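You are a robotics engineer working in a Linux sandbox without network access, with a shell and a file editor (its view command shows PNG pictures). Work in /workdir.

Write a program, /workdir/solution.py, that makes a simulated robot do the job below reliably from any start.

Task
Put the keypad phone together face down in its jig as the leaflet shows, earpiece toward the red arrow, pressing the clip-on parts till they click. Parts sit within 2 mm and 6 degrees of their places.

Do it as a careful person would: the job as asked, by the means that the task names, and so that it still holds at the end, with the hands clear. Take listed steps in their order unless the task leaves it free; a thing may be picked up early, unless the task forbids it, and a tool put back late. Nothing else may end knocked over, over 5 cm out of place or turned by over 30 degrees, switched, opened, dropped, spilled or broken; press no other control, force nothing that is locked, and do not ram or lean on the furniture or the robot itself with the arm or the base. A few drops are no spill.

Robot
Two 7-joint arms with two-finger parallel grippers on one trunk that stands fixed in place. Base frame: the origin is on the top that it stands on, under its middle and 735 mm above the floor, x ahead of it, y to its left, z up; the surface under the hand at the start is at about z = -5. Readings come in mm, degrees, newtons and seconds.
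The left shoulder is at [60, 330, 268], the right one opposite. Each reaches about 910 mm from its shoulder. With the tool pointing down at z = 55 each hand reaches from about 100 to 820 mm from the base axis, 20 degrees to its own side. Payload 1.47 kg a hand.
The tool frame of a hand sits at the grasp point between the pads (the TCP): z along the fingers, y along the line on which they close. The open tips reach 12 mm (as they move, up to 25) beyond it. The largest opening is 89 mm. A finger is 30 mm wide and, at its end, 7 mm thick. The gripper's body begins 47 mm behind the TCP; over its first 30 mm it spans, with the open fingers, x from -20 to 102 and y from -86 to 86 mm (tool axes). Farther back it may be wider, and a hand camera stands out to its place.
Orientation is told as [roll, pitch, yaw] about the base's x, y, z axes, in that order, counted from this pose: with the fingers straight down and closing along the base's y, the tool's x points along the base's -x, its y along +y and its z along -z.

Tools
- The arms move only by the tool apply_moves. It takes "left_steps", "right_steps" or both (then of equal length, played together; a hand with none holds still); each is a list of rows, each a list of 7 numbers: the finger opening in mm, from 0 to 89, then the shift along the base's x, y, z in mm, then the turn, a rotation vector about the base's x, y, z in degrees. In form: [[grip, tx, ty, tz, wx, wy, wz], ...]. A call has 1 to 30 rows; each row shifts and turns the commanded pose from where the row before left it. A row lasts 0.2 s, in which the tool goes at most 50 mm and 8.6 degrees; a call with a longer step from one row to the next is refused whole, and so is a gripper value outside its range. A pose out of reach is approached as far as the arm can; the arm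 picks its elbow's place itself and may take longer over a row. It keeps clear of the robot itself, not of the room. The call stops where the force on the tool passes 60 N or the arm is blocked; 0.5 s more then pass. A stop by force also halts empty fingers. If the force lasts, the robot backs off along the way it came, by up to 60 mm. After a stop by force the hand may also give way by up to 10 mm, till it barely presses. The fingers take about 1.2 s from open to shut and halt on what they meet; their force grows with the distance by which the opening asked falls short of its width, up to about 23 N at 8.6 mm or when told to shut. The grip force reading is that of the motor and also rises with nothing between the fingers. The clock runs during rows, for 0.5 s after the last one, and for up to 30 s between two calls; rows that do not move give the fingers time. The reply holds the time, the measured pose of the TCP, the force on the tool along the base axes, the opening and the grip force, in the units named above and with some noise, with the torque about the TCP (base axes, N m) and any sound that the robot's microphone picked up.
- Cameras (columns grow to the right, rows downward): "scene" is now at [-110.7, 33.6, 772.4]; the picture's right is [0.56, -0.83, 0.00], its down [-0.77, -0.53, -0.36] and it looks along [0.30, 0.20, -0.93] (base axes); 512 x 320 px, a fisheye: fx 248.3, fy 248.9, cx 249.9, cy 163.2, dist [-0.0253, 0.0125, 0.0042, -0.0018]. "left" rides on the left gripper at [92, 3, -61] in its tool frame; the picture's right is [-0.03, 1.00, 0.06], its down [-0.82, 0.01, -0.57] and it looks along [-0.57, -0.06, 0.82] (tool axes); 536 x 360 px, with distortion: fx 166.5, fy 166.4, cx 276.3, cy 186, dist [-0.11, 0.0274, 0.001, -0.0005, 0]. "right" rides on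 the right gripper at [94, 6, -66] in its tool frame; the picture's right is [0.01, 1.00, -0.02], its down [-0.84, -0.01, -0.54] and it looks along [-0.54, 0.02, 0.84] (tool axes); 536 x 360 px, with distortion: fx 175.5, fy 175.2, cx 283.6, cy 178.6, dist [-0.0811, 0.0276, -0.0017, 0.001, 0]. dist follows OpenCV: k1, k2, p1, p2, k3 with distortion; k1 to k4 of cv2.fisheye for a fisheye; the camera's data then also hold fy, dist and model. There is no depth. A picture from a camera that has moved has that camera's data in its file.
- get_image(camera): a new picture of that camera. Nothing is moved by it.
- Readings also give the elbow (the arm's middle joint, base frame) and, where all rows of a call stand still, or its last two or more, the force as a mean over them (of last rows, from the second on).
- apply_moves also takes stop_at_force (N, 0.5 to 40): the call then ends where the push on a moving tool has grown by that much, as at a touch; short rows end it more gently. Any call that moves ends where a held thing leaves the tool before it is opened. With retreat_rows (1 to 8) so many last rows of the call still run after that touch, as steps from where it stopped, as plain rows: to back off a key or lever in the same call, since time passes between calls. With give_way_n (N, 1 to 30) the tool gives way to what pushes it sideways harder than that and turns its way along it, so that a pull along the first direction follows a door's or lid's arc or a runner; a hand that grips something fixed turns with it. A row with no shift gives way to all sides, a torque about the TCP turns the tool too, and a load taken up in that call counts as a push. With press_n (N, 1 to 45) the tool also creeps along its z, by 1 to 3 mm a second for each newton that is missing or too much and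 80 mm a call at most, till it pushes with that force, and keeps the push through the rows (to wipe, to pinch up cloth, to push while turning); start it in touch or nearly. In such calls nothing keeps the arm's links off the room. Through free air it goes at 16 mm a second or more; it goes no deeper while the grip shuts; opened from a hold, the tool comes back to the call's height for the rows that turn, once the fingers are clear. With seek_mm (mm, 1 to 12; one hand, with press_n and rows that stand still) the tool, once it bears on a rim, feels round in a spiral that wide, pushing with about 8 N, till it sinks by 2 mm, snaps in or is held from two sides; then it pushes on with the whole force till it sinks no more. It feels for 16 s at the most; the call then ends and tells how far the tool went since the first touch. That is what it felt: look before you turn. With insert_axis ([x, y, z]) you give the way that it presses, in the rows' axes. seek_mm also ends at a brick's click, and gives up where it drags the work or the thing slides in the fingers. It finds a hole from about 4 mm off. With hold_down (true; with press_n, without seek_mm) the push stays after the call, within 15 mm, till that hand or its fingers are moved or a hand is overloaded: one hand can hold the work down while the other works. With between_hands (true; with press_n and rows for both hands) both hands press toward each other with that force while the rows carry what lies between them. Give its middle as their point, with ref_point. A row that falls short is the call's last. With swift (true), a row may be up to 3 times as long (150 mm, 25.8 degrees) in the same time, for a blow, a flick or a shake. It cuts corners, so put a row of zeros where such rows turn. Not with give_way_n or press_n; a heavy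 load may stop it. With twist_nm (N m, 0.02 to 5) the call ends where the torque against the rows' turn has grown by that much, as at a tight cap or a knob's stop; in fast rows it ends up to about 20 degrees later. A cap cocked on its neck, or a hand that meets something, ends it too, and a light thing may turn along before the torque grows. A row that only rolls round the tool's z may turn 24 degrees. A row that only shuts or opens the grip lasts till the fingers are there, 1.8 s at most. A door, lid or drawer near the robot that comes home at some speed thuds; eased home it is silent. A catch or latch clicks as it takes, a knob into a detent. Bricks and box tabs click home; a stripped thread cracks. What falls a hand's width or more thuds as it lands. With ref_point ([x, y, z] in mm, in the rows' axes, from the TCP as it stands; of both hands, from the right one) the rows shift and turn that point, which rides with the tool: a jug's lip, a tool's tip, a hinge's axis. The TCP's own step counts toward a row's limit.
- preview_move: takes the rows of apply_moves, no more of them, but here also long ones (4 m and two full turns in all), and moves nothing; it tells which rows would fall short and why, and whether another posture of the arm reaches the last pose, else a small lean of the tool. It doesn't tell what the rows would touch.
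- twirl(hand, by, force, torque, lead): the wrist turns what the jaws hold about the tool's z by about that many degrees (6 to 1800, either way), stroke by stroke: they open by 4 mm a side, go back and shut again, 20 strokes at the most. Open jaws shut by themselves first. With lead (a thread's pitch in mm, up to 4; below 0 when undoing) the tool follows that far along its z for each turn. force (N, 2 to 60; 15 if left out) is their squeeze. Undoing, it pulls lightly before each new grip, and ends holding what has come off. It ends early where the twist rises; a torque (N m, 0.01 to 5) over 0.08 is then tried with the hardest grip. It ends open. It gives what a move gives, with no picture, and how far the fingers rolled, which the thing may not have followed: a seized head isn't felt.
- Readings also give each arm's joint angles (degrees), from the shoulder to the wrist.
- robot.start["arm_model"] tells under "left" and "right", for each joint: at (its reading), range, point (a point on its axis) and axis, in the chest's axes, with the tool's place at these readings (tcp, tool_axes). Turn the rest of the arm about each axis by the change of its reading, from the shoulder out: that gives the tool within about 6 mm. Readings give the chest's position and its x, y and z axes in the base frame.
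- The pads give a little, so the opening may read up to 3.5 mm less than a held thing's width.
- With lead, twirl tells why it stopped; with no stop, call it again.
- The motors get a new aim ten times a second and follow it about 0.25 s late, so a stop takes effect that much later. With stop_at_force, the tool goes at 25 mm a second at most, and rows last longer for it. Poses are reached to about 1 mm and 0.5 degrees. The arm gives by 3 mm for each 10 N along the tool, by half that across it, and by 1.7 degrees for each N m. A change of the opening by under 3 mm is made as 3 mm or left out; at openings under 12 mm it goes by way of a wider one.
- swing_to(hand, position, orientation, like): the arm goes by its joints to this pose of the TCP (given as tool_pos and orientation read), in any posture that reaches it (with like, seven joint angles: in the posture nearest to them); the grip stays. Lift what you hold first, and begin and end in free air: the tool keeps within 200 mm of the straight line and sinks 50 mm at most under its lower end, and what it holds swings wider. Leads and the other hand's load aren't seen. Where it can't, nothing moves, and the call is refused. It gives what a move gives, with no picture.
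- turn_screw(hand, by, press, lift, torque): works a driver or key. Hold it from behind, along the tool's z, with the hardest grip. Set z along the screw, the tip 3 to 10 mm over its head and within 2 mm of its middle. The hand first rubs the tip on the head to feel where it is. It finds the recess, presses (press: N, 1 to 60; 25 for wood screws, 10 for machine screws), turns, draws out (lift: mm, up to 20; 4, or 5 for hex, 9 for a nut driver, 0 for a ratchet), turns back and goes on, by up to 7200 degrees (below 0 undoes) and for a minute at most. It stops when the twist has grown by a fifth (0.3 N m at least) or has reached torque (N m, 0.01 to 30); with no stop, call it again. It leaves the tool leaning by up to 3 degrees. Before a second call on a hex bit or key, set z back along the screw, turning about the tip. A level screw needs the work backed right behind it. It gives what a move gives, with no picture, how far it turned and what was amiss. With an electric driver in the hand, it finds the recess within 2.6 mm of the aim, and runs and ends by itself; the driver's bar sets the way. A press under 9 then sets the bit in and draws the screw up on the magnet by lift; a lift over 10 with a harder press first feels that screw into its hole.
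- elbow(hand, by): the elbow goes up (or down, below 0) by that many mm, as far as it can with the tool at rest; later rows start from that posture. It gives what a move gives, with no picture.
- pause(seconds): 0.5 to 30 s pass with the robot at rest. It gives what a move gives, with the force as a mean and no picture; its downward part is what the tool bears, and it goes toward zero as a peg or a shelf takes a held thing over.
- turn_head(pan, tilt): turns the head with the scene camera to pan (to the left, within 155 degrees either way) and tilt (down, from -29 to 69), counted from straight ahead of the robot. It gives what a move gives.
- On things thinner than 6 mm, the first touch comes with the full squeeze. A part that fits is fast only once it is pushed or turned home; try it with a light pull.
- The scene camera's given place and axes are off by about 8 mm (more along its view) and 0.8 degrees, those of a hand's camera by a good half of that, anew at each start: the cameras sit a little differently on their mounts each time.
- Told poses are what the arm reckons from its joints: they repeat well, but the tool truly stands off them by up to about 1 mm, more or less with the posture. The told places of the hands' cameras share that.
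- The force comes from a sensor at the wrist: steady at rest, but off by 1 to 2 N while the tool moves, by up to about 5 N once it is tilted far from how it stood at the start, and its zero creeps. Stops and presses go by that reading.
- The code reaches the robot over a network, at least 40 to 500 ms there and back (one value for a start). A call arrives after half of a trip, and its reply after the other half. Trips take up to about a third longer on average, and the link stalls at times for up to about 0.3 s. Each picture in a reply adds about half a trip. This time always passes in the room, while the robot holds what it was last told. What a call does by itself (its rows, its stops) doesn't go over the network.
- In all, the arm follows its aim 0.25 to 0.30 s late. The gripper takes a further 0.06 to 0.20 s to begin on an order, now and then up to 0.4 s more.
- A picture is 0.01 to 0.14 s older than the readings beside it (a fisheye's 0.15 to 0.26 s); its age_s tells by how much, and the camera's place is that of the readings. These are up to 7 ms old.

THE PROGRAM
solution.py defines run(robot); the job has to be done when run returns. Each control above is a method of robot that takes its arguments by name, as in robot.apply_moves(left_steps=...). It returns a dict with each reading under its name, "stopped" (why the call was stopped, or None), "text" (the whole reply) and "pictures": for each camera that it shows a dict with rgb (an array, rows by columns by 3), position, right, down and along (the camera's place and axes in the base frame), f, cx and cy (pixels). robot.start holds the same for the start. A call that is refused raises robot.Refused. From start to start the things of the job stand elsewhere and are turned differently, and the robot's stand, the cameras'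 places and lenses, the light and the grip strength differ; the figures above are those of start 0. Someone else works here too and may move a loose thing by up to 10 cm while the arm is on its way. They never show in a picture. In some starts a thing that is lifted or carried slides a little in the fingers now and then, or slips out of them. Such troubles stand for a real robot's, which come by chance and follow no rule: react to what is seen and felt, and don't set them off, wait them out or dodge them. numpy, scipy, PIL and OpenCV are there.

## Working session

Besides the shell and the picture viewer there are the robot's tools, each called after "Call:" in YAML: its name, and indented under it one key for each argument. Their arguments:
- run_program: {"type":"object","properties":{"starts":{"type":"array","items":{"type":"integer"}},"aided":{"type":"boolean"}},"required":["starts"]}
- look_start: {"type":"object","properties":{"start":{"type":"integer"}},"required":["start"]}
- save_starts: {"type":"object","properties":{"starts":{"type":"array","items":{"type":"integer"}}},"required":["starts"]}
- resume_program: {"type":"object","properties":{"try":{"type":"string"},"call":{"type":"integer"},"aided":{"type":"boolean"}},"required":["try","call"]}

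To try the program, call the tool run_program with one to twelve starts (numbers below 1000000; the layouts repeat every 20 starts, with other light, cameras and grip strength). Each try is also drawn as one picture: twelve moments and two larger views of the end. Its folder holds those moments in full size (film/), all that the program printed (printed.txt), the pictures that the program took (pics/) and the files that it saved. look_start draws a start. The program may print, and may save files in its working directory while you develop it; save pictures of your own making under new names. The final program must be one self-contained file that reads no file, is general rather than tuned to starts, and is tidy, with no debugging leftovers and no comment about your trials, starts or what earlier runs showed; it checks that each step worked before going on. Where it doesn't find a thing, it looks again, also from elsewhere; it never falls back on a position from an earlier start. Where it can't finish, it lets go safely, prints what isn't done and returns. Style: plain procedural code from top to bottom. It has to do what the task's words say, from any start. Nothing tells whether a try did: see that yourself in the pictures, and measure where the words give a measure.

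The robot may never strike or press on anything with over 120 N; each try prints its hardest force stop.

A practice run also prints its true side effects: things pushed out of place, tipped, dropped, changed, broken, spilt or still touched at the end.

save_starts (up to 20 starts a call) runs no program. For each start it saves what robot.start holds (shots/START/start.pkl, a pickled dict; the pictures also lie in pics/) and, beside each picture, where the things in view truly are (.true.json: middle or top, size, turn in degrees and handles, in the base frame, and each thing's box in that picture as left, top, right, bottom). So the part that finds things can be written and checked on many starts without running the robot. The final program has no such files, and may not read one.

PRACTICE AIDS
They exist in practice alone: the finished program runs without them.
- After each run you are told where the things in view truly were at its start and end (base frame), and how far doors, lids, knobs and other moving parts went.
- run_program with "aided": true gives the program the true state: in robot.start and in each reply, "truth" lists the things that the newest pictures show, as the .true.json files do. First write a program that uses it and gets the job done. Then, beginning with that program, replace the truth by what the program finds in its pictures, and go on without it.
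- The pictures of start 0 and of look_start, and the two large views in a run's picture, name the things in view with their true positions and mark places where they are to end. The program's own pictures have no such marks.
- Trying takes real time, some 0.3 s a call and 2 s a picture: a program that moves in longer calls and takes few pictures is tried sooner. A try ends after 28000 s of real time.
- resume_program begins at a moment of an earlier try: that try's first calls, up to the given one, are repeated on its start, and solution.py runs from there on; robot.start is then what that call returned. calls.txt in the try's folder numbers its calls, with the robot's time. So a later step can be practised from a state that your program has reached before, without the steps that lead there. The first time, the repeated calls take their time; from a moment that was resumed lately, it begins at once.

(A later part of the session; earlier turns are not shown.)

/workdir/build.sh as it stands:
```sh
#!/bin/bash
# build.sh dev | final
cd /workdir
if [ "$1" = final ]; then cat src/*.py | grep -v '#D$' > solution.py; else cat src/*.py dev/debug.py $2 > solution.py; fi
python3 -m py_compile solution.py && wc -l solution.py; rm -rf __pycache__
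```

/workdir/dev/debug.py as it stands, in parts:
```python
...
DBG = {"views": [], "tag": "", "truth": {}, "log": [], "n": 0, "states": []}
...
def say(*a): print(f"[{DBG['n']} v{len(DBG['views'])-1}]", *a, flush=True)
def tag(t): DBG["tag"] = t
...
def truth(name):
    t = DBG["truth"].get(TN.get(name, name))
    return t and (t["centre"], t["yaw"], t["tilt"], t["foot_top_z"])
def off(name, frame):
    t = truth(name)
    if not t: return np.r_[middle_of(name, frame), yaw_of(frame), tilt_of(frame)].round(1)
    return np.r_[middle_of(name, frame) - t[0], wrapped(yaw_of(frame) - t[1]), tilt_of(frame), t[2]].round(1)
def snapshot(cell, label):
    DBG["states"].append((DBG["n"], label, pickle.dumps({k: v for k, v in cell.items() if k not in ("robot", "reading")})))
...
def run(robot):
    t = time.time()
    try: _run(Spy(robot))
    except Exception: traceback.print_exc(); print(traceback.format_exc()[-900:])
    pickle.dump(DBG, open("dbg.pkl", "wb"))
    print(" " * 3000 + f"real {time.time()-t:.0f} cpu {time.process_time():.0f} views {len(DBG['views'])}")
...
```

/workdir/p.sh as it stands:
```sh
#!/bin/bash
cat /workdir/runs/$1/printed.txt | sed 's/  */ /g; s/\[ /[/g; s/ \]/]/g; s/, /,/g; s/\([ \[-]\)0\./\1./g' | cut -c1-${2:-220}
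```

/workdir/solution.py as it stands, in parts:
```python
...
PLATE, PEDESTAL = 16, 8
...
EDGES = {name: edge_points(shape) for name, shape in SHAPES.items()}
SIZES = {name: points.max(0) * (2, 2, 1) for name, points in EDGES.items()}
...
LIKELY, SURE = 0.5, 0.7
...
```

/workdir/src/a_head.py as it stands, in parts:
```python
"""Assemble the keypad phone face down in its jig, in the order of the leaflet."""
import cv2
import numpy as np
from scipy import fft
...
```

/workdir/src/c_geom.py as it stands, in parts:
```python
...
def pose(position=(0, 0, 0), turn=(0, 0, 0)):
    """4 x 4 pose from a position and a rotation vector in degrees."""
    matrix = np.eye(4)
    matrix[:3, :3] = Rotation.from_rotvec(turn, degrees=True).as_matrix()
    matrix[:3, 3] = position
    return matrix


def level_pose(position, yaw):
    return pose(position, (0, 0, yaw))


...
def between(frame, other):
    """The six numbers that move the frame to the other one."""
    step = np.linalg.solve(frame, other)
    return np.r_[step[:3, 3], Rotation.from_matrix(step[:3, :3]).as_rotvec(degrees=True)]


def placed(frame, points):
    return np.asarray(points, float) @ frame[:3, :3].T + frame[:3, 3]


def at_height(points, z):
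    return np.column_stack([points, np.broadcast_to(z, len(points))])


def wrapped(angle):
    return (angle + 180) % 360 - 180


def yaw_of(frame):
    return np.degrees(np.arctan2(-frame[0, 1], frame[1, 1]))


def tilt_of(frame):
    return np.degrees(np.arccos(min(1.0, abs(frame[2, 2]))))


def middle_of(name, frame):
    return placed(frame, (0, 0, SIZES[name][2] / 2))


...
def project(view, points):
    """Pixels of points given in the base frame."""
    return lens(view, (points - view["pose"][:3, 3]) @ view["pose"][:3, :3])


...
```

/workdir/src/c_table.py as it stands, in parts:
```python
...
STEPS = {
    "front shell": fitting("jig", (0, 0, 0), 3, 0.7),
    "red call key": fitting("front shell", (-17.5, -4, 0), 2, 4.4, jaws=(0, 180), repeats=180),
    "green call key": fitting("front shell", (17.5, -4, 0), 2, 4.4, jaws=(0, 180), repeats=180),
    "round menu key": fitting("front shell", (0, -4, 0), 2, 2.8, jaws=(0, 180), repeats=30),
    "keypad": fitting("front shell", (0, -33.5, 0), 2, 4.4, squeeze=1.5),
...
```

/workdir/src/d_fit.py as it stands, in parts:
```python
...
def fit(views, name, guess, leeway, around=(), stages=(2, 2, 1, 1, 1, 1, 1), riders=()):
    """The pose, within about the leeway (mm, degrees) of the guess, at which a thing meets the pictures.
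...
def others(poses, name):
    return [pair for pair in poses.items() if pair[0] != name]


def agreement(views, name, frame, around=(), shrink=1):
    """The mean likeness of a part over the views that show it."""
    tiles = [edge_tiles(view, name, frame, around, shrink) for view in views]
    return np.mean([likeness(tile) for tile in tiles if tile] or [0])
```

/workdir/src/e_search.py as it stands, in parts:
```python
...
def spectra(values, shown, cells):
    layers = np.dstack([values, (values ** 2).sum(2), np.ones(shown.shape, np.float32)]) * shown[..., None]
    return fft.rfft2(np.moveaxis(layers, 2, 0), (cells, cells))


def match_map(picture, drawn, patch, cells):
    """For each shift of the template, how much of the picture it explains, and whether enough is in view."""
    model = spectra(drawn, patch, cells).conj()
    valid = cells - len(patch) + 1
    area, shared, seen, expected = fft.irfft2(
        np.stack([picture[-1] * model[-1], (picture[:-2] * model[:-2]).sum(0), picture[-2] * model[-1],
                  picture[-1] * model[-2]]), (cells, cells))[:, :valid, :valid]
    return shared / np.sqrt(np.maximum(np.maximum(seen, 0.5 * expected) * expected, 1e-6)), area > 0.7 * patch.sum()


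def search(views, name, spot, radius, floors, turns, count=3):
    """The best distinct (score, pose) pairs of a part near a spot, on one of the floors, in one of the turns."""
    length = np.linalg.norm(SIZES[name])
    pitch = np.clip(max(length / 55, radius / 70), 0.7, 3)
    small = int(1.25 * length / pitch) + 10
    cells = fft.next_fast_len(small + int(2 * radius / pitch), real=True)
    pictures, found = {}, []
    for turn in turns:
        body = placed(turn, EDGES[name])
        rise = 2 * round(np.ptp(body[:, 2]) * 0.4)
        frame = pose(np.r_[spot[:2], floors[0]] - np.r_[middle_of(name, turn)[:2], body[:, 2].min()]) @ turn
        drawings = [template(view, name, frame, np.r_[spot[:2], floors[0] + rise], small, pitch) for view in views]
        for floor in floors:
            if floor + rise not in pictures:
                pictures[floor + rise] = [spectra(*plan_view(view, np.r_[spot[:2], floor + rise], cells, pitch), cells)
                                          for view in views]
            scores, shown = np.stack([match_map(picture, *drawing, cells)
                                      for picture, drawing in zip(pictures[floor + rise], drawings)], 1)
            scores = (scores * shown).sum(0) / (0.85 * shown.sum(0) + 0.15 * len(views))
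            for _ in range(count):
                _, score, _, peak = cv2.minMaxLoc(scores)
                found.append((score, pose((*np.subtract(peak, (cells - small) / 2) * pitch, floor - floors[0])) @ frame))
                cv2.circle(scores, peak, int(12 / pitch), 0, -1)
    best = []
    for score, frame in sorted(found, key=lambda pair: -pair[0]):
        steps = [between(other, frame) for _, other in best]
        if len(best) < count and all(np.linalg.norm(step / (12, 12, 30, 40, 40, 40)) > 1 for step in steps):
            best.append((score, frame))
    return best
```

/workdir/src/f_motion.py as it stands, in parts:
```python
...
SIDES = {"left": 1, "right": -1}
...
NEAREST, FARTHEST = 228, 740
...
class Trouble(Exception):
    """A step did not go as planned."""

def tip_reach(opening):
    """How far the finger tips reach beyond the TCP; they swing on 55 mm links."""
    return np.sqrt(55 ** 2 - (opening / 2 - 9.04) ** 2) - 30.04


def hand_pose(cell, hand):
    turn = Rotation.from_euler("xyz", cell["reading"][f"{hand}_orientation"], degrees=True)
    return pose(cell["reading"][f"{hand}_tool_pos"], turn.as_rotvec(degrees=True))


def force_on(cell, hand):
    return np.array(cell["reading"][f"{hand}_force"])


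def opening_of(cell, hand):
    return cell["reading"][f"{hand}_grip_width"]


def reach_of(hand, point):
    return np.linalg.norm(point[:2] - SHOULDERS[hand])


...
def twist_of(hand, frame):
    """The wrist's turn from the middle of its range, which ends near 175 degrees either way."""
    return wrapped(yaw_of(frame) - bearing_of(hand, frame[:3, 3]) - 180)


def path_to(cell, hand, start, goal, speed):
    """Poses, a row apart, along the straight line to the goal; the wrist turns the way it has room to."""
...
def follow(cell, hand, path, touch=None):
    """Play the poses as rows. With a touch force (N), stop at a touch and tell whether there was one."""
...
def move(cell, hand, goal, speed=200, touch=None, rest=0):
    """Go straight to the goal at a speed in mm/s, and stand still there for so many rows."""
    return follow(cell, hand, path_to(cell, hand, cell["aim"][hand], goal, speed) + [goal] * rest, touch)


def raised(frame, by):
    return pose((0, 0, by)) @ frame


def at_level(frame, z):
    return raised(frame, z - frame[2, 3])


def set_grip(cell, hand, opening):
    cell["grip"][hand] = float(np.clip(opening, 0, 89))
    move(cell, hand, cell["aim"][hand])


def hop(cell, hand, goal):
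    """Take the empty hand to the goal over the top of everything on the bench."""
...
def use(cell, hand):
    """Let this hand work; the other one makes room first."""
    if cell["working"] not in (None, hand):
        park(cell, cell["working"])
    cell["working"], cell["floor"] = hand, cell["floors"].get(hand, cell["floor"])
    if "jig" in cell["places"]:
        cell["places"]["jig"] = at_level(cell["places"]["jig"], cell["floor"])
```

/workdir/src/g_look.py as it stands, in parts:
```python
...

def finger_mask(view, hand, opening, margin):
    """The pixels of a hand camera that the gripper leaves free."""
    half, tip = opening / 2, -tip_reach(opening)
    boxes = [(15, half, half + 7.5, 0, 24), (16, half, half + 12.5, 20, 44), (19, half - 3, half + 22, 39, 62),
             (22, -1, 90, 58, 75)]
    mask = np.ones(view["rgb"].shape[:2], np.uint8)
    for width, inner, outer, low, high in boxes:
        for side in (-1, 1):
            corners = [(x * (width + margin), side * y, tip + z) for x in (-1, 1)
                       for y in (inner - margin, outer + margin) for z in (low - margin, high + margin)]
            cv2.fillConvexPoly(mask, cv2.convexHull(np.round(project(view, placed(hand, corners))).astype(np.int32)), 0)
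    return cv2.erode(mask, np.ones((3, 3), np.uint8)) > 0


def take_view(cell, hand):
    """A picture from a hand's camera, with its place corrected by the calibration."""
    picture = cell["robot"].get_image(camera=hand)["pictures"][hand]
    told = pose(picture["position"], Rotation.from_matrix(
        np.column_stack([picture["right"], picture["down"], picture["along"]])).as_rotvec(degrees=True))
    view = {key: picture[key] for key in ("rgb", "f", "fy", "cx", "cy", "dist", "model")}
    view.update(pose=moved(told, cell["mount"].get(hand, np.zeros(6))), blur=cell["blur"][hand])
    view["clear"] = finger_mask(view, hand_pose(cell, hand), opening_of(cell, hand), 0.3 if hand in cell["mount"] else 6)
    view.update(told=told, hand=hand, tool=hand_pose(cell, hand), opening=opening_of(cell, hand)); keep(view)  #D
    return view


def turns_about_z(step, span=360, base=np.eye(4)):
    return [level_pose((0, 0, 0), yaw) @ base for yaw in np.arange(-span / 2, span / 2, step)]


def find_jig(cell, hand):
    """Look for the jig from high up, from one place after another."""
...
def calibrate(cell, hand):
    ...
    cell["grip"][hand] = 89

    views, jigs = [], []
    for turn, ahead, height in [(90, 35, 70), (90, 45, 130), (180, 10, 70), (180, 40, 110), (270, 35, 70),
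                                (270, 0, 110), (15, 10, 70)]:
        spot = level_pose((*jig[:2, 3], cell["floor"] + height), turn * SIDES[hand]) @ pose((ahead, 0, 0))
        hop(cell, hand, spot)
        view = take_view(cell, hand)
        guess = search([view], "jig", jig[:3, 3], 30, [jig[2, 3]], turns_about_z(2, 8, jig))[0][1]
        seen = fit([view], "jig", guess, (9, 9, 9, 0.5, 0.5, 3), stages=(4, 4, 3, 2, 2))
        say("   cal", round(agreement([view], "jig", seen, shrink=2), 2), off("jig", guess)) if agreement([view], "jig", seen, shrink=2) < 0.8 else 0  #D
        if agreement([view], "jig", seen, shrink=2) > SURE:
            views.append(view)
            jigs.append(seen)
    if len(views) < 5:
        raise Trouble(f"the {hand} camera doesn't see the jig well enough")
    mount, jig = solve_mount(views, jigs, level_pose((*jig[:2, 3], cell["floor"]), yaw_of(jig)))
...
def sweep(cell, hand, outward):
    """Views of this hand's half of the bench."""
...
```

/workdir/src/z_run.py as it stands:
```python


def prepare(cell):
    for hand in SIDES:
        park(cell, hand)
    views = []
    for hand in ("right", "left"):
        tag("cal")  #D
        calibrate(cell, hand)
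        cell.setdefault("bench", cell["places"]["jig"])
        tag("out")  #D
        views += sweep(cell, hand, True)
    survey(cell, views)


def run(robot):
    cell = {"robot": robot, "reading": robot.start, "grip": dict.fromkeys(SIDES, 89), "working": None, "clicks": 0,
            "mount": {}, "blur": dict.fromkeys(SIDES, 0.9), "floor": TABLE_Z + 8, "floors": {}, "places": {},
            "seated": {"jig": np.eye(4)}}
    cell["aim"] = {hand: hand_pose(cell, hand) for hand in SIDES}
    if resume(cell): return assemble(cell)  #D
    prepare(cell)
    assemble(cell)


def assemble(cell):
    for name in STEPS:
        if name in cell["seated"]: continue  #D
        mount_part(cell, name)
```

```bash
cd /workdir && cat > src/h_find.py <<'EOF'


# ---------------------------------------------------------------- finding the parts

def assembly(cell, without=None):
    """The jig and the parts that sit in it, as (name, pose) pairs."""
    return [(name, cell["places"]["jig"] @ frame) for name, frame in others(cell["seated"], without)]


def upright_turns(name):
    repeats = STEPS[name]["repeats"]
    return turns_about_z(repeats / np.ceil(repeats * np.linalg.norm(SIZES[name]) / 680), repeats)


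def tumbled_turns(name):
    """The turns of a small part that lies on its back or on a side."""
    tips = [(180, 0, 0), (90, 0, 0), (0, 90, 0)] if SIZES[name].max() < 35 else []
    return [turn for tip in tips for turn in turns_about_z(18, 360, pose(turn=tip))]


def best_of(found):
    return max(found, key=lambda pair: pair[0])


def best_fit(views, name, guesses, leeway, around):
    """The best (agreement, pose) that the guessed poses lead to."""
    stages = (3, 2, 2, 1, 1, 1) if SIZES[name].max() > 50 else (2, 1, 1, 1, 1)
    frames = [fit(views, name, guess, leeway, around, stages) for guess in guesses]
    return best_of((agreement(views, name, frame, around), frame) for frame in frames)


def scan(cell, views, name):
    """The best (agreement, pose) of a part anywhere in the views."""
    floor, rough = cell["floor"] + PEDESTAL, []
    for view in views:
        eye, along = view["pose"][:3, 3], view["pose"][:3, 2]
        spot = eye + along * 0.7 * (floor - eye[2]) / along[2]
        rough += [(*pair, view) for pair in search([view], name, spot, 150, [floor], upright_turns(name), 2)]
    found = []
    for _, frame, view in sorted(rough, key=lambda entry: -entry[0])[:5]:
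        guesses = search([view], name, frame[:3, 3], SIZES[name][0] / 2, [floor], upright_turns(name), 2)
        found.append(best_fit([view], name, [guess for _, guess in guesses], (4, 4, 2, 1, 1, 8), assembly(cell)))
        if found[-1][0] > PLAIN:
            break
    return best_of(found)


def survey(cell, views, names):
    """Note where the parts lie; look again from the other side for those that aren't clear."""
    found = {name: scan(cell, views, name) for name in names}
    unclear = [name for name in names if found[name][0] < SURE]
    if unclear:
        views = [view for hand in hands_in_turn(cell) for view in sweep(cell, hand, False)]
        found.update({name: best_of([found[name], scan(cell, views, name)]) for name in unclear})
    for name, (score, frame) in found.items():
        cell["places"].pop(name, None)
        if score > LIKELY:
            cell["places"][name] = frame
    say("survey", *[f"{n[:7]} {s:.2f}" + (f" {off(n, F)}" if F is not None and truth(n) and (np.abs(off(n, F)[:3]).max() > 4) else "") + "," for n, (s, F) in found.items()])  #D


def hands_in_turn(cell):
    return sorted(SIDES, key=lambda hand: hand != cell["working"])


def strain(cell, hand, frame):
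    """How ill a pose suits a hand: from 100 on, it is out of reach or too close to the leaflet."""
    reach, twist = reach_of(hand, frame[:3, 3]), abs(twist_of(hand, frame))
    ahead = placed(np.linalg.solve(cell["bench"], frame), [(-115, 0, 0), (0, 90, 0), (0, -90, 0)])[:, 1].max()
    return (100 * (not NEAREST < reach < FARTHEST) + 100 * (ahead > 195) + 3 * max(twist - 140, 0)
            + reach / 50 + twist / 100)


def close_views(cell, hand, over, length):
    """A steep view and then a slanting one of what lies under a pose of the hand."""
    over = level_pose((*over[:2, 3], max(cell["floor"] + 58, over[2, 3] + 22)), yaw_of(over))
    beyond = 70 - length / 4
    spots = [over @ pose(shift) for shift in [(beyond, 0, 0), (25, 45, 0), (25, -45, 0), (0, 50, 0), (0, -50, 0)]]
    cell["grip"][hand], views = 89, []
    for spot in (min(spots, key=lambda spot: strain(cell, hand, spot) // 100), over):
        hop(cell, hand, spot)
        views.append(take_view(cell, hand))
    return views


def level_leeway(mm):
    return mm, mm, 0.001, 0.001, 0.001, mm


def track_jig(cell, views, leeway, nearby):
    """Follow small shifts of the jig and of the large parts in it. Tells how well the views agree."""
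    around = [pair for pair in assembly(cell) if pair[0] not in HOSTS] + nearby
    riders = [pair for pair in assembly(cell, "jig") if pair[0] in HOSTS]
    was = cell["places"]["jig"]  #D
    jig = cell["places"]["jig"] = fit(views, "jig", cell["places"]["jig"], level_leeway(leeway), around,
                                      (3, 2, 1, 1, 1)[2 * (leeway < 1):], riders)
    for name, _ in riders[-1:]:
        frame = fit(views, name, jig @ cell["seated"][name], level_leeway(min(leeway, 0.05)),
                    assembly(cell, name) + nearby, (1, 1))
        cell["seated"][name] = np.linalg.solve(jig, frame)
    DBG["jig"] = f"jig {between(was, jig)[[0, 1, 5]]} " + " ".join(str(between(STEPS[n]["seat"], cell["seated"][n])[[0, 1, 5]]) for n, _ in riders[-1:])  #D
    return agreement(views, "jig", jig, assembly(cell, "jig") + nearby)


def check_jig(cell, hand, yaw):
    """Measure the jig with this hand's camera, and look for it if it isn't in its place any more."""
    use(cell, hand)
    for _ in range(3):
        views = close_views(cell, hand, cell["places"]["jig"] @ level_pose((0, 0, 50), yaw), SIZES["jig"][1])
        score = track_jig(cell, views, 3, [])
        say("check", hand, DBG["jig"], round(score, 2))  #D
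        if score > SURE:
            cell["checked"] = hand
            return
        found = find_jig(cell, hand)
        cell["places"]["jig"] = level_pose((*found[:2, 3], cell["floor"]), yaw_of(found))
    raise Trouble("the jig can't be measured")


def hunt(cell, views, name, spot):
    """The best (agreement, pose) of a part that may lie anyhow about a spot."""
    floors = cell["floor"] + np.arange(0, 32, 2)
    leans = [pose(turn=turn) for size in (11, 24) for turn in [(size, 0, 0), (-size, 0, 0), (0, size, 0), (0, -size, 0)]]
    found = []
    for turns in filter(None, [upright_turns(name), tumbled_turns(name)]):
        for _, rough in search(views[:1], name, spot, 60, floors[1::5], turns, 4):
            guesses = search(views, name, middle_of(name, rough), 12, floors, [rough, *(rough @ leans)], 2, 0.25)
            found.append(best_fit(views, name, [guess for _, guess in guesses], (4, 4, 4, 9, 9, 9), assembly(cell)))
            if found[-1][0] > PLAIN:
                return found[-1]
    return best_of(found)


def lies_flat(name, frame):
    return frame[2, 2] > 0 and tilt_of(frame) < 0.6 + 70 / SIZES[name].max()


def locate(cell, name):
    """Find from close by exactly how a part lies, with the hand that suits it best."""
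    for _ in range(4):
        if name not in cell["places"]:
            survey(cell, [view for hand in hands_in_turn(cell) for view in sweep(cell, hand, True)], [name])
        if name not in cell["places"]:
            break
        hand, jaws, last = choose_grasp(cell, name)
        if cell["checked"] != hand:
            check_jig(cell, hand, jaws)
        spot = middle_of(name, last)
        views = close_views(cell, hand, level_pose(spot + (0, 0, 20), yaw_of(last) + jaws), SIZES[name].max())
        DBG["jig"] = ""  #D
        if np.linalg.norm(spot - middle_of(name, seat_of(cell, name))) < 5:
            track_jig(cell, views, 3, [(name, last)])
        guess = search(views, name, spot, 10, [placed(last, EDGES[name])[:, 2].min()], turns_about_z(3, 12, last), 1)
        score, frame = best_fit(views, name, [guess[0][1]], (4, 4, 4, 3, 3, 8), assembly(cell))
        if score < SURE or not lies_flat(name, frame):
            say("  near", round(score, 2), off(name, frame))  #D
            score, frame = best_of([(score, frame), hunt(cell, views, name, spot)])
        say("locate", name, hand, round(score, 2), off(name, frame), "foot", round(frame[2, 3] - cell["floor"], 2), "up", round(frame[2, 2], 1), DBG["jig"]); DBG["views"][-1]["scene"] = assembly(cell) + [(name, frame)]  #D
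        cell["places"][name] = frame
        if score < LIKELY:
            del cell["places"][name]
        elif np.linalg.norm((middle_of(name, frame) - spot)[:2]) < 20:
            if lies_flat(name, frame):
                cell["places"][name] = laid_flat(cell, views, name, frame)
            return
    raise Missing(f"the {name} is nowhere to be seen")


def laid_flat(cell, views, name, frame):
    """The pose of a part that lies flat, on a known surface if it is near enough to one."""
    foot = frame[2, 3] - cell["floor"]
    known = min(0, PEDESTAL, PLATE, STEPS[name]["seat"][2, 3], key=lambda level: abs(level - foot))
    guess = level_pose((*frame[:2, 3], cell["floor"] + (known if abs(known - foot) < 0.9 else foot)), yaw_of(frame))
    return fit(views, name, guess, level_leeway(2), assembly(cell), (1, 1, 1))
EOF
cat > src/i_job.py <<'EOF'


# ---------------------------------------------------------------- keeping clear of things

MAP_CORNER, MAP_SIZE = np.array([0, -700]), np.array([900, 1400])


def map_cells(points):
    return tuple(np.clip(np.round(points[:, :2] - MAP_CORNER), 0, MAP_SIZE - 1).astype(int).T)


def height_map(cell, without, margin, lowest=0):
    """For each square millimetre, the top of what is known to stand within the margin of it."""
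    loose = [pair for pair in others(cell["places"], without) if pair[0] not in cell["seated"]]
    points = np.concatenate([placed(frame, SURFACES[name]) for name, frame in assembly(cell) + loose]
                            + [at_height(cell["pedestals"], cell["floor"] + PEDESTAL)])
    heights = np.full(MAP_SIZE, cell["floor"] + lowest, np.float32)
    np.maximum.at(heights, map_cells(points), points[:, 2])
    return cv2.dilate(heights, np.ones((2 * margin + 1,) * 2))


def box_points(low, high):
    return np.stack(np.meshgrid(*np.linspace(low, high, 7).T), -1).reshape(-1, 3)


def hand_points(opening):
    """Points all over the fingers, the gripper's body, its camera and the wrist."""
    boxes = gripper_boxes(opening) + [((-110, -25, 45), (-20, 25, 80)), ((-45, -45, 95), (45, 45, 280))]
    return np.concatenate([box_points(*box) for box in boxes])


def clearance(heights, tool, points):
    """How far the hand can sink before one of the points that ride with it touches something."""
    points = placed(tool, points)
    return (points[:, 2] - heights[map_cells(points)]).min()


def loaded_points(cell, hand):
    name, held = cell["load"]
    return np.concatenate([hand_points(opening_of(cell, hand)), placed(held, SURFACES[name] * (1, 1, 0)),
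                           placed(held, SURFACES[name])])


# ---------------------------------------------------------------- taking, carrying and setting down

def width_across(name, jaws):
    return SIZES[name][0 if jaws % 180 else 1]


def grasp_on(name, jaws):
    """The hand's pose in the frame of the part that it is to put in."""
    step = STEPS[name]
    return level_pose((0, step["shift"], step["tips"] + tip_reach(width_across(name, jaws))), jaws)


def like_poses(name, frame):
    return [frame @ level_pose((0, 0, 0), turn) for turn in range(0, 360, STEPS[name]["repeats"])]


def choose_grasp(cell, name, hands=SIDES):
    """The hand, the jaws' yaw and the one of the part's like poses that suit both its place and its seat."""
    seat = seat_of(cell, name)
    options = [(hand, jaws, frame) for hand in hands for jaws in STEPS[name]["jaws"]
               for frame in like_poses(name, cell["places"][name])]

    def cost(hand, jaws, frame):
        tools = [level_pose(place[:3, 3], yaw_of(place)) @ grasp_on(name, jaws) for place in (frame, seat)]
        return (sum(strain(cell, hand, tool) for tool in tools) + 8 * (hand != cell["working"])
                + abs(wrapped(2 * (yaw_of(frame) - yaw_of(seat)))) / 9
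                + abs(wrapped(yaw_of(tools[0]) - yaw_of(cell["aim"][hand]))) / 60)

    return min(options, key=lambda option: cost(*option))


def lower(cell, hand, goal, speed=12):
    """Lower the hand to the goal with care; after a touch it backs off a little. Tells how far short it is."""
    if move(cell, hand, goal, speed, touch=4):
        move(cell, hand, raised(cell["aim"][hand], 1), 10)
    return hand_pose(cell, hand)[2, 3] - goal[2, 3]


def settle(cell, hand, goal):
    """The arm comes to rest up to a millimetre off its aim, anew each time: bob till it is at the goal."""
    for _ in range(6):
        if np.all(np.abs(between(goal, hand_pose(cell, hand))[:3]) < (0.8, 0.6, 0.3)):
            return
        move(cell, hand, raised(goal, 3), 15)
        lower(cell, hand, goal, 8)


def grip(cell, hand, name, goal, width, short):
    """Close the fingers on a part with the hand at the goal; they may stop short of it by so many millimetres."""
    squeeze = STEPS[name]["squeeze"]
    cell["grip"][hand] = width + 7
    hop(cell, hand, goal @ pose((0, 0, SIZES[name][2] + 10)))
    left = lower(cell, hand, goal)
    if left > short:
        say("  blocked", round(left, 1))  #D
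        return False
    if left < 1:
        settle(cell, hand, goal)
    set_grip(cell, hand, width - squeeze if squeeze else 0)
    move(cell, hand, cell["aim"][hand], rest=1)
    say("grip", hand, "opening", opening_of(cell, hand), cell["reading"][hand + "_finger_force"], between(goal, hand_pose(cell, hand)), force_on(cell, hand))  #D
    held = np.linalg.solve(hand_pose(cell, hand), cell["places"][name])
    held[:3, :3] = goal[:3, :3].T @ cell["places"][name][:3, :3]
    cell["load"] = name, pose((0, -middle_of(name, held)[1], 0)) @ held
    return True


def pick(cell, name):
    """Take a part the way it is to be put in. Tells whether it lay so that this could be done."""
    hand, jaws, frame = choose_grasp(cell, name, [cell["working"]])
    cell["places"][name] = frame
    goal, width = frame @ grasp_on(name, jaws), width_across(name, jaws)
    goal = raised(goal, max(0, cell["floor"] + 0.5 + tip_reach(width) - goal[2, 3]))
    if (not lies_flat(name, frame) or strain(cell, hand, goal) >= 100
            or clearance(height_map(cell, name, 2), goal, hand_points(width + 7)) < -0.5
            or not grip(cell, hand, name, goal, width, 1.5 - min(STEPS[name]["tips"], 0))):
        return False
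    if abs(opening_of(cell, hand) - width) > 1.5 + (STEPS[name]["squeeze"] or 0):
        release(cell, hand)
        raise Trouble(f"the fingers didn't close on the {name}")
    return True


def carry(cell, hand, goal):
    """Bring the loaded hand over the goal, just above what stands on the way, so that nothing can fall far."""
    heights, points = height_map(cell, cell["load"][0], 9, PEDESTAL), loaded_points(cell, hand)
    start = cell["aim"][hand]
    path = [start, *path_to(cell, hand, start, at_level(goal, start[2, 3]), 70)]
    lifts = [4 - clearance(heights, tool, points) for tool in path]
    path = [raised(tool, max(lift - 3 * max(abs(row - index) - 1, 0) for row, lift in enumerate(lifts)))
            for index, tool in enumerate(path)]
    move(cell, hand, path[0], 30)
    follow(cell, hand, path + path[-1:])


def release(cell, hand, slack=6):
    """Let go of the load, note where it is, and draw the fingers back."""
    name, held = cell["load"]
    cell["places"][name], cell["load"] = hand_pose(cell, hand) @ held, None
    set_grip(cell, hand, opening_of(cell, hand) + slack)
    move(cell, hand, raised(cell["aim"][hand], SIZES[name][2] + 8), 25)


def pitch_to_right(held):
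    """The hand's turn about its jaws' axis that sets the held part upright, from -45 to 315 degrees."""
    return (np.degrees(np.arctan2(-held[0, 2], held[2, 2])) + 45) % 360 - 45


def rough_grasps(cell, name):
    """Ways to take a part however it lies, the best first: (cost, hand, the hand's pose, width, depth of the grip)."""
    heights, options = height_map(cell, name, 2), []
    across = range(0, 360, 180 if STEPS[name]["squeeze"] else min(STEPS[name]["repeats"], 90))
    for turn in across:
        frame = cell["places"][name]
        axis = (frame @ level_pose((0, 0, 0), turn))[:3, 0]
        width = np.ptp(placed(frame, EDGES[name]) @ axis)
        if width > 70 or abs(axis[2]) > 0.65:
            continue
        over = (level_pose(middle_of(name, frame), np.degrees(np.arctan2(-axis[0], axis[1])))
                @ pose(turn=(np.degrees(np.arcsin(axis[2])), 0, 0)))
        pitch = pitch_to_right(np.linalg.solve(over, frame))
        over = over @ pose(turn=(0, -10 * (pitch > 135), 0))
        body = placed(np.linalg.solve(over, frame), EDGES[name])
        for shift in np.array([0, -0.5, 0.5, -1, 1]) * max(12, body[:, 0].max() / 2):
            sides = body[(abs(body[:, 0] - shift) < 14) & (abs(body[:, 1]) > width / 2 - 1), 2]
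            tool = over @ pose((shift, 0, sides.min() + tip_reach(width)))
            lift = max(0, 0.7 - clearance(heights, tool, hand_points(width + 5)))
            depth = np.ptp(sides) - lift
            cost = (8 * max(3 - depth, 0) + 15 * abs(axis[2]) + abs(shift + 10 * (pitch > 45)) / 4
                    + 30 * (pitch > 225))
            options += [(cost + strain(cell, hand, tool) + 15 * (hand != cell["working"]), hand,
                         tool @ pose((0, 0, lift)), width, depth) for hand in SIDES]
    return sorted((option for option in options if option[0] < 100), key=lambda option: option[0])


def set_down(cell, hand):
    """Lay the load on a free spot of the board, as nearly upright as the hand can turn it."""
    name, held = cell["load"]
    points, heights = loaded_points(cell, hand), height_map(cell, name, 22)
    lean = pose(turn=(0, np.clip(pitch_to_right(held), -15, 65) if pitch_to_right(held) < 225 else 0, 0))
    turn = level_pose((0, 0, 0), yaw_of(cell["bench"]) + 90 + 90 * SIDES[hand]) @ lean
    foot = np.r_[middle_of(name, turn @ held)[:2], placed(turn, points)[:, 2].min()]
    spots = [np.r_[placed(cell["bench"], (x, y, 0))[:2], cell["floor"]] for x in range(-280, 281, 20) for y in (100, -125)]

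    def cost(tool):
        tried = sum(np.linalg.norm(tool[:2, 3] - spot) < 50 for spot in cell["spots"])
        return (10 * -clearance(heights, tool, points) + strain(cell, hand, tool) + 10 * tried
                + 100 * (reach_of(hand, tool[:3, 3]) < 380) + np.linalg.norm(between(cell["aim"][hand], tool)[:3]) / 20)

    goal = min((pose(spot - foot) @ turn for spot in spots), key=cost)
    say("set down", name, np.linalg.solve(cell["bench"], goal)[:2, 3], "pitch", round(pitch_to_right(held)), "cost", round(cost(goal)))  #D
    cell["spots"].append(goal[:2, 3])
    carry(cell, hand, level_pose(goal[:3, 3], yaw_of(goal)))
    carry(cell, hand, goal)
    lower(cell, hand, raised(goal, -4), 8)
    release(cell, hand)


def lay_out(cell, name):
    """Take a part that lies askew, overturned or hemmed in, and lay it down where it is free."""
    tried = []
    for _, hand, tool, width, depth in rough_grasps(cell, name):
        if len(tried) > 5 or any(np.linalg.norm(between(other, tool)[:3]) < 3
                                 and abs(other[:3, 1] @ tool[:3, 1]) > 0.8 for other in tried):
            continue
        tried.append(tool)
        say("lay out", name, hand, "cost", round(_), "width", round(width), "depth", round(depth, 1), "tilt", round(tilt_of(tool)))  #D
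        use(cell, hand)
        if grip(cell, hand, name, tool, width, max(depth - 1.5, 0.8)):
            return set_down(cell, hand) if opening_of(cell, hand) > 3 else release(cell, hand)
    raise Trouble(f"the fingers can't get at the {name}")


# ---------------------------------------------------------------- putting a part in

def seat_of(cell, name):
    host = STEPS[name]["host"]
    host_seat = STEPS[host]["seat"] if host in STEPS else np.eye(4)
    return cell["places"]["jig"] @ cell["seated"].get(host, host_seat) @ np.linalg.solve(host_seat, STEPS[name]["seat"])


def sight(cell, hand):
    """Measure in one picture the seat and how the load sits in the hand."""
    (name, held), tool = cell["load"], hand_pose(cell, hand)
    tag(name + " sight")  #D
    views = [take_view(cell, hand)]
    score = track_jig(cell, views, 0.1, [(name, tool @ held)])
    frame = fit(views, name, tool @ held, (0.1, 0.1, 0.05, 0.2, 0.2, 0.05), assembly(cell), (1, 1, 1))
    say("  sight", DBG["jig"], round(score, 2), "held", between(tool @ held, frame), round(agreement(views, name, frame, assembly(cell)), 2), off(name, frame) if truth(name) else ""); DBG["views"][-1]["scene"] = assembly(cell) + [(name, frame)]  #D
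    cell["load"] = name, np.linalg.solve(tool, frame)


def insert(cell, hand):
    """Dab the load on its seat till it sinks in, each time where the opening most likely is."""
    name = cell["load"][0]
    depth = STEPS[name]["depth"]
    offsets = np.stack(np.meshgrid(*[np.linspace(-3, 3, 61)] * 2), -1)
    chances = (1 + ((offsets / (0.7, 0.5)) ** 2).sum(2)) ** -1.5
    goal = seat_of(cell, name) @ np.linalg.inv(cell["load"][1])
    carry(cell, hand, goal)
    lower(cell, hand, raised(goal, depth + 3))
    sight(cell, hand)
    goal = seat_of(cell, name) @ np.linalg.inv(cell["load"][1])
    for _ in range(16):
        best = offsets.reshape(-1, 2)[cv2.GaussianBlur(chances, (0, 0), 3.5).argmax()]
        aim = goal @ pose((*best, 0))
        follow(cell, hand, [at_level(cell["aim"][hand], goal[2, 3] + depth + 3), raised(aim, depth + 3),
                            raised(aim, depth + 1.5)])
        move(cell, hand, raised(aim, -2), 3, touch=2.5)
        reached = between(goal, hand_pose(cell, hand))
        say("  dab", best, reached, force_on(cell, hand))  #D
        if reached[2] < 0.45 * depth:
            return
        inside = 1 / (1 + np.exp((np.abs(offsets - reached[:2]) - 0.4) / 0.08))
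        chances *= 1 - 0.9 * inside.prod(2)


def pat(cell, hand, name, spot, force):
    """Press on a spot of a seated part with the shut fingers. Tells how much higher it is than it should be."""
    yaw = min((90, 270) if name != "earpiece" else (0, 180), key=lambda yaw: abs(wrapped(yaw_of(seat_of(cell, name)) + yaw - yaw_of(cell["aim"][hand]))))
    goal = seat_of(cell, name) @ level_pose(np.add(spot, (0, 0, tip_reach(0))), yaw)
    cell["grip"][hand] = 0
    hop(cell, hand, raised(goal, 10))
    set_grip(cell, hand, 0)
    move(cell, hand, raised(goal, -3), 5, touch=4)
    say("  pat", between(goal, hand_pose(cell, hand))[:3], force_on(cell, hand))  #D
    while force_on(cell, hand)[2] < force - 4:
        move(cell, hand, raised(cell["aim"][hand], -1.5), 4)
        say("    press", between(goal, hand_pose(cell, hand))[:3], force_on(cell, hand), opening_of(cell, hand))  #D
        if cell["clicks"]:
            break
    move(cell, hand, raised(goal, 10), 15)


def sits(cell, name):
    """Whether the part was seen lying in its seat."""
    misses = [np.abs(between(seat_of(cell, name), frame)) for frame in like_poses(name, cell["places"][name])]
    say("  sits?", min((between(seat_of(cell, name), frame) for frame in like_poses(name, cell["places"][name])), key=lambda m: abs(m[5]))) if misses[0][:2].max() < 15 else 0  #D
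    return any(np.all(miss < (1.3, 1.3, 0.9 + 2 * bool(STEPS[name]["press"]), 1, 1, 4 if STEPS[name]["repeats"] > 30 else 16)) for miss in misses)


def recover(cell):
    """After a trouble, free the working hand."""
    hand, cell["checked"] = cell["working"], None
    if cell["load"] and opening_of(cell, hand) > cell["grip"][hand] + 0.5:
        set_down(cell, hand)
    elif cell["load"]:
        release(cell, hand)


def mount_part(cell, name):
    """Work on a part till it sits in its seat."""
    for _ in range(6):
        try:
            snapshot(cell, name); tag(name); say("==", name) if _ == 0 else 0  #D
            if cell["load"]:
                recover(cell)
            locate(cell, name)
            hand = cell["working"]
            if sits(cell, name):
                cell["clicks"] = 0
                pat(cell, hand, name, {"front shell": (0, -4, 2), "earpiece": (0, 1.5, 5.3), "rear frame": (0, 2, 7.8), "circuit board": (0, 2, 3.2)}.get(name, (0, 0, SIZES[name][2])), STEPS[name]["press"] or 0)
                frame = min(like_poses(name, cell["places"][name]), key=lambda frame: abs(between(seat_of(cell, name), frame)[5]))
                cell["seated"][name] = at_level(np.linalg.solve(cell["places"]["jig"], frame), STEPS[name]["seat"][2, 3])
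                return
            if pick(cell, name):
                insert(cell, hand)
                release(cell, hand, STEPS[name]["slack"])
            else:
                lay_out(cell, name)
        except Trouble as trouble:
            print(f"{name}: {trouble}")
    raise Trouble(f"the {name} isn't in its seat")
EOF
python3 - <<'EOF'
s=open('/workdir/src/g_look.py').read()
a=s.index("def finger_mask"); b=s.index("def take_view")
s=s[:a]+'''LIKELY, SURE, PLAIN = 0.55, 0.7, 0.88


def gripper_boxes(opening):
    """The lowest and the highest corners of boxes that hold the fingers and the gripper's body."""
    half, tip = opening / 2, -tip_reach(opening)
    boxes = [(15, half, half + 7.5, 0, 24), (16, half, half + 12.5, 20, 44), (19, half - 3, half + 22, 39, 62),
             (22, -1, 90, 58, 75)]
    return [((-width, min(side * inner, side * outer), tip + low), (width, max(side * inner, side * outer), tip + high))
            for width, inner, outer, low, high in boxes for side in (-1, 1)]


def finger_mask(view, hand, opening, margin):
    """The pixels of a hand camera that the gripper leaves free."""
    mask = np.ones(view["rgb"].shape[:2], np.uint8)
    for low, high in gripper_boxes(opening):
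        corners = list(product(*zip(np.subtract(low, margin), np.add(high, margin))))
        cv2.fillConvexPoly(mask, cv2.convexHull(np.round(project(view, placed(hand, corners))).astype(np.int32)), 0)
    return cv2.erode(mask, np.ones((3, 3), np.uint8)) > 0


'''+s[b:]
open('/workdir/src/g_look.py','w').write(s)
s=open('/workdir/src/a_head.py').read()
s=s.replace("import cv2\n","from itertools import product\n\nimport cv2\n"); open('/workdir/src/a_head.py','w').write(s)
s=open('/workdir/src/e_search.py').read()
s=s.replace("turns, count=3):","turns, count, apart=1):").replace("(12, 12, 30, 40, 40, 40)) > 1 for","(12, 12, 30, 40, 40, 40)) > apart for")
s=s.replace('''def match_map(picture, drawn, patch, cells):''','''def match_map(picture, model, patch, cells):''').replace("    model = spectra(drawn, patch, cells).conj()\n","")
s=s.replace('''        for floor in floors:
            if floor''','''        drawings = [(spectra(drawn, patch, cells).conj(), patch) for drawn, patch in drawings]
        for floor in floors:
            if floor''')
open('/workdir/src/e_search.py','w').write(s)
s=open('/workdir/src/f_motion.py').read()
s=s.replace('''def tip_reach''','''class Missing(Trouble):
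    """A part was looked for in vain."""


def tip_reach''',1); open('/workdir/src/f_motion.py','w').write(s)
s=open('/workdir/src/c_table.py').read()
s+='''HOSTS = {step["host"] for step in STEPS.values()}
'''
open('/workdir/src/c_table.py','w').write(s)
s=open('/workdir/src/z_run.py').read()
s=s.replace('''    survey(cell, views)
''','''    survey(cell, views, STEPS)
    cell["pedestals"] = np.concatenate([placed(frame, SURFACES[name])[:, :2] for name, frame in cell["places"].items()])
''').replace('''"seated": {"jig": np.eye(4)}}''','''"seated": {"jig": np.eye(4)}, "load": None, "checked": None, "spots": []}''')
open('/workdir/src/z_run.py','w').write(s)
EOF
./build.sh dev
```

```text
1340 solution.py
```

Call:
run_program:
  starts: [24,25]
  aided: true

```text
start 24: the program ran to its end; ended at 25 s after 13 calls; force stops 0; side effects: none; picture: runs/014_start24/film.png
truly, at the start (base frame, mm): front shell middle [275.0, 137.0, 21.0], turned 96.0 degrees; display middle [226.0, 223.0, 19.0], turned -93.0 degrees; keypad middle [301.0, 227.0, 19.0], turned -82.0 degrees; round menu key middle [223.0, 294.0, 19.0], turned -87.0 degrees; green call key middle [278.0, 297.0, 19.0], turned -87.0 degrees; red call key middle [333.0, 299.0, 19.0], turned -87.0 degrees; earpiece middle [364.0, 232.0, 18.0], turned 103.0 degrees; green circuit board middle [279.0, -86.0, 17.0], turned 78.0 degrees; camera middle [398.0, -81.0, 19.0], turned 111.0 degrees; ringer speaker middle [415.0, -146.0, 18.0], turned -113.0 degrees; rear frame middle [284.0, -179.0, 22.0], turned -97.0 degrees; small battery middle [412.0, -239.0, 19.0], turned 177.0 degrees; orange back cover middle [292.0, -271.0, 20.0], turned 92.0 degrees; keypad phone leaflet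 middle [589.0, 36.0, 129.0], turned -89.0 degrees; phone jig middle [315.0, 23.0, 17.0], turned -87.0 degrees; keypad phone parts board middle [320.0, 23.0, 11.0], turned -87.0 degrees
truly, at the end (base frame, mm): front shell middle [275.0, 137.0, 21.0], turned 96.0 degrees; display middle [226.0, 223.0, 19.0], turned -93.0 degrees; keypad middle [301.0, 227.0, 19.0], turned -82.0 degrees; round menu key middle [223.0, 294.0, 19.0], turned -87.0 degrees; green call key middle [278.0, 297.0, 19.0], turned -87.0 degrees; red call key middle [333.0, 299.0, 19.0], turned -87.0 degrees; green circuit board middle [279.0, -86.0, 17.0], turned 78.0 degrees; camera middle [398.0, -81.0, 19.0], turned 111.0 degrees; ringer speaker middle [415.0, -146.0, 18.0], turned -113.0 degrees; rear frame middle [284.0, -179.0, 22.0], turned -97.0 degrees; small battery middle [412.0, -239.0, 19.0], turned 177.0 degrees; orange back cover middle [292.0, -271.0, 20.0], turned 92.0 degrees; phone jig middle [315.0, 23.0, 17.0], turned -87.0 degrees; keypad phone parts board middle [320.0, 23.0, 11.0], turned -87.0 degrees; keypad phone leaflet middle [589.0, 36.0, 129.0], turned -89.0 degrees
                                                                                                                                                                                                                                                                                                                                                                                                                                                                                                                                                                                                                                                                                                                                                                                                                                                                                                                                                                                                                                                                                                                                                                                                                                                   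                                                                                                                                                                                                                                                                                                                                                                                                                                                                                                                                                                                                                                                                                                                                                                                                                                                                                                                                                                                                                                                                                                                                                                                                                                                                                                                           real 18 cpu 2 views 2

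start 25: the program ran to its end; ended at 23 s after 13 calls; force stops 0; side effects: none; picture: runs/014_start25/film.png
truly, at the start (base frame, mm): front shell middle [266.0, 106.0, 21.0], turned -84.0 degrees; display middle [214.0, 209.0, 19.0], turned -94.0 degrees; keypad middle [289.0, 211.0, 19.0], turned -83.0 degrees; round menu key middle [212.0, 280.0, 19.0], turned -88.0 degrees; green call key middle [267.0, 282.0, 19.0], turned -88.0 degrees; red call key middle [322.0, 283.0, 19.0], turned -88.0 degrees; earpiece middle [351.0, 213.0, 18.0], turned 98.0 degrees; green circuit board middle [262.0, -109.0, 18.0], turned -101.0 degrees; camera middle [383.0, -95.0, 19.0], turned -88.0 degrees; ringer speaker middle [395.0, -162.0, 18.0], turned -49.0 degrees; rear frame middle [265.0, -193.0, 22.0], turned 92.0 degrees; small battery middle [401.0, -249.0, 19.0], turned -4.0 degrees; orange back cover middle [268.0, -281.0, 20.0], turned 92.0 degrees; keypad phone leaflet middle [570.0, 8.0, 129.0], turned -88.0 degrees; phone jig middle [300.0, 8.0, 17.0], turned -88.0 degrees; keypad phone parts board middle [305.0, 8.0, 11.0], turned -88.0 degrees
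truly, at the end (base frame, mm): front shell middle [266.0, 106.0, 21.0], turned -84.0 degrees; display middle [214.0, 209.0, 19.0], turned -94.0 degrees; keypad middle [289.0, 211.0, 19.0], turned -83.0 degrees; round menu key middle [212.0, 280.0, 19.0], turned -88.0 degrees; green call key middle [267.0, 282.0, 19.0], turned -88.0 degrees; red call key middle [322.0, 283.0, 19.0], turned -88.0 degrees; earpiece middle [351.0, 213.0, 18.0], turned 98.0 degrees; green circuit board middle [262.0, -109.0, 18.0], turned -101.0 degrees; camera middle [383.0, -95.0, 19.0], turned -88.0 degrees; ringer speaker middle [395.0, -162.0, 18.0], turned -49.0 degrees; rear frame middle [265.0, -193.0, 22.0], turned 92.0 degrees; small battery middle [401.0, -249.0, 19.0], turned -4.0 degrees; orange back cover middle [268.0, -281.0, 20.0], turned 92.0 degrees; phone jig middle [300.0, 8.0, 17.0], turned -88.0 degrees; keypad phone parts board middle [305.0, 8.0, 11.0], turned -88.0 degrees; keypad phone leaflet middle [570.0, 8.0, 129.0], turned -88.0 degrees
                                                                                                                                                                                                                                                                                                                                                                                                                                                                                                                                                                                                                                                                                                                                                                                                                                                                                                                                                                                                                                                                                                                                                                                                                                                                                                                                                                                    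                                                                                                                                                                                                                                                                                                                                                                                                                                                                                                                                                                                                                                                                                                                                                                                                                                                                                                                                                                                                                                                                                                                                                                                          real 16 cpu 2 views 2
```

```bash
cd /workdir && ./p.sh 014_start24 | tail -n +8 | head -130
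```

```text
 ~~~~~~~^^^^^^
 File "solution.py",line 1275,in prepare
 calibrate(cell,hand)
 ~~~~~~~~~^^^^^^^^^^^^
 File "solution.py",line 749,in calibrate
 guess = search([view],"jig",jig[:3,3],30,[jig[2,3]],turns_about_z(2,8,jig))[0][1]
 ~~~~~~^^^^^^^^^^^^^^^^^^^^^^^^^^^^^^^^^^^^^^^^^^^^^^^^^^^^^^^^^^^^^^^^^^^^^^
TypeError: search() missing 1 required positional argument: 'count'
Traceback (most recent call last):
 File "solution.py",line 1333,in run
 try: _run(Spy(robot))
 ~~~~^^^^^^^^^^^^
 File "solution.py",line 1289,in run
 prepare(cell)
 ~~~~~~~^^^^^^
 File "solution.py",line 1275,in prepare
 calibrate(cell,hand)
 ~~~~~~~~~^^^^^^^^^^^^
 File "solution.py",line 749,in calibrate
 guess = search([view],"jig",jig[:3,3],30,[jig[2,3]],turns_about_z(2,8,jig))[0][1]
 ~~~~~~^^^^^^^^^^^^^^^^^^^^^^^^^^^^^^^^^^^^^^^^^^^^^^^^^^^^^^^^^^^^^^^^^^^^^^
TypeError: search() missing 1 required positional argument: 'count'

 real 18 cpu 2 views 2
```

```bash
cd /workdir && sed -i 's/turns_about_z(2, 8, jig))\[0\]\[1\]/turns_about_z(2, 8, jig), 1)[0][1]/' src/g_look.py && sed -i 's/traceback.print_exc(); print(traceback.format_exc()\[-900:\])/print("\\n".join(l for l in traceback.format_exc().split("\\n") if not set(l) <= set(" ~^"))[-700:])/' dev/debug.py && ./build.sh dev && python3 -m pyflakes solution.py 2>/dev/null | head
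```

```text
1340 solution.py
```

Call:
run_program:
  starts: [24]
  aided: true

```text
start 24: the program ran to its end; ended at 548 s after 340 calls; force stops 0; side effects: none; picture: runs/015_start24/film.png
truly, at the start (base frame, mm): front shell middle [275.0, 137.0, 21.0], turned 96.0 degrees; display middle [226.0, 223.0, 19.0], turned -93.0 degrees; keypad middle [301.0, 227.0, 19.0], turned -82.0 degrees; round menu key middle [223.0, 294.0, 19.0], turned -87.0 degrees; green call key middle [278.0, 297.0, 19.0], turned -87.0 degrees; red call key middle [333.0, 299.0, 19.0], turned -87.0 degrees; earpiece middle [364.0, 232.0, 18.0], turned 103.0 degrees; green circuit board middle [279.0, -86.0, 17.0], turned 78.0 degrees; camera middle [398.0, -81.0, 19.0], turned 111.0 degrees; ringer speaker middle [415.0, -146.0, 18.0], turned -113.0 degrees; rear frame middle [284.0, -179.0, 22.0], turned -97.0 degrees; small battery middle [412.0, -239.0, 19.0], turned 177.0 degrees; orange back cover middle [292.0, -271.0, 20.0], turned 92.0 degrees; keypad phone leaflet middle [589.0, 36.0, 129.0], turned -89.0 degrees; phone jig middle [315.0, 23.0, 17.0], turned -87.0 degrees; keypad phone parts board middle [320.0, 23.0, 11.0], turned -87.0 degrees
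truly, at the end (base frame, mm): front shell middle [315.0, 23.0, 29.0], turned -87.0 degrees; display middle [226.0, 223.0, 19.0], turned -93.0 degrees; keypad middle [282.0, 22.0, 28.0], turned -88.0 degrees; round menu key middle [311.0, 23.0, 28.0], turned -92.0 degrees; green call key middle [312.0, 6.0, 28.0], turned -88.0 degrees; red call key middle [311.0, 41.0, 28.0], turned -87.0 degrees; earpiece middle [364.0, 232.0, 18.0], turned 103.0 degrees; green circuit board middle [279.0, -86.0, 17.0], turned 78.0 degrees; camera middle [398.0, -81.0, 19.0], turned 111.0 degrees; rear frame middle [284.0, -179.0, 22.0], turned -97.0 degrees; small battery middle [412.0, -239.0, 19.0], turned 177.0 degrees; orange back cover middle [292.0, -271.0, 20.0], turned 92.0 degrees; phone jig middle [315.0, 23.0, 17.0], turned -87.0 degrees; keypad phone parts board middle [320.0, 23.0, 11.0], turned -87.0 degrees; keypad phone leaflet middle [589.0, 36.0, 129.0], turned -89.0 degrees
                                                                                                                                                                                                                                                                                                                                                                                                                                                                                                                                                                                                                                                                                                                                                                                                                                                                                                                                                                                                                                                                                                                                                                                                                                                                                                                                                                                                                                                          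                                                                                                                                                                                                                                                                                                                                                                                                                                                                                                                                                                                                                                                                                                                                                                                                                                                                                                                                                                                                                                                                                                                 real 449 cpu 28 views 60
```

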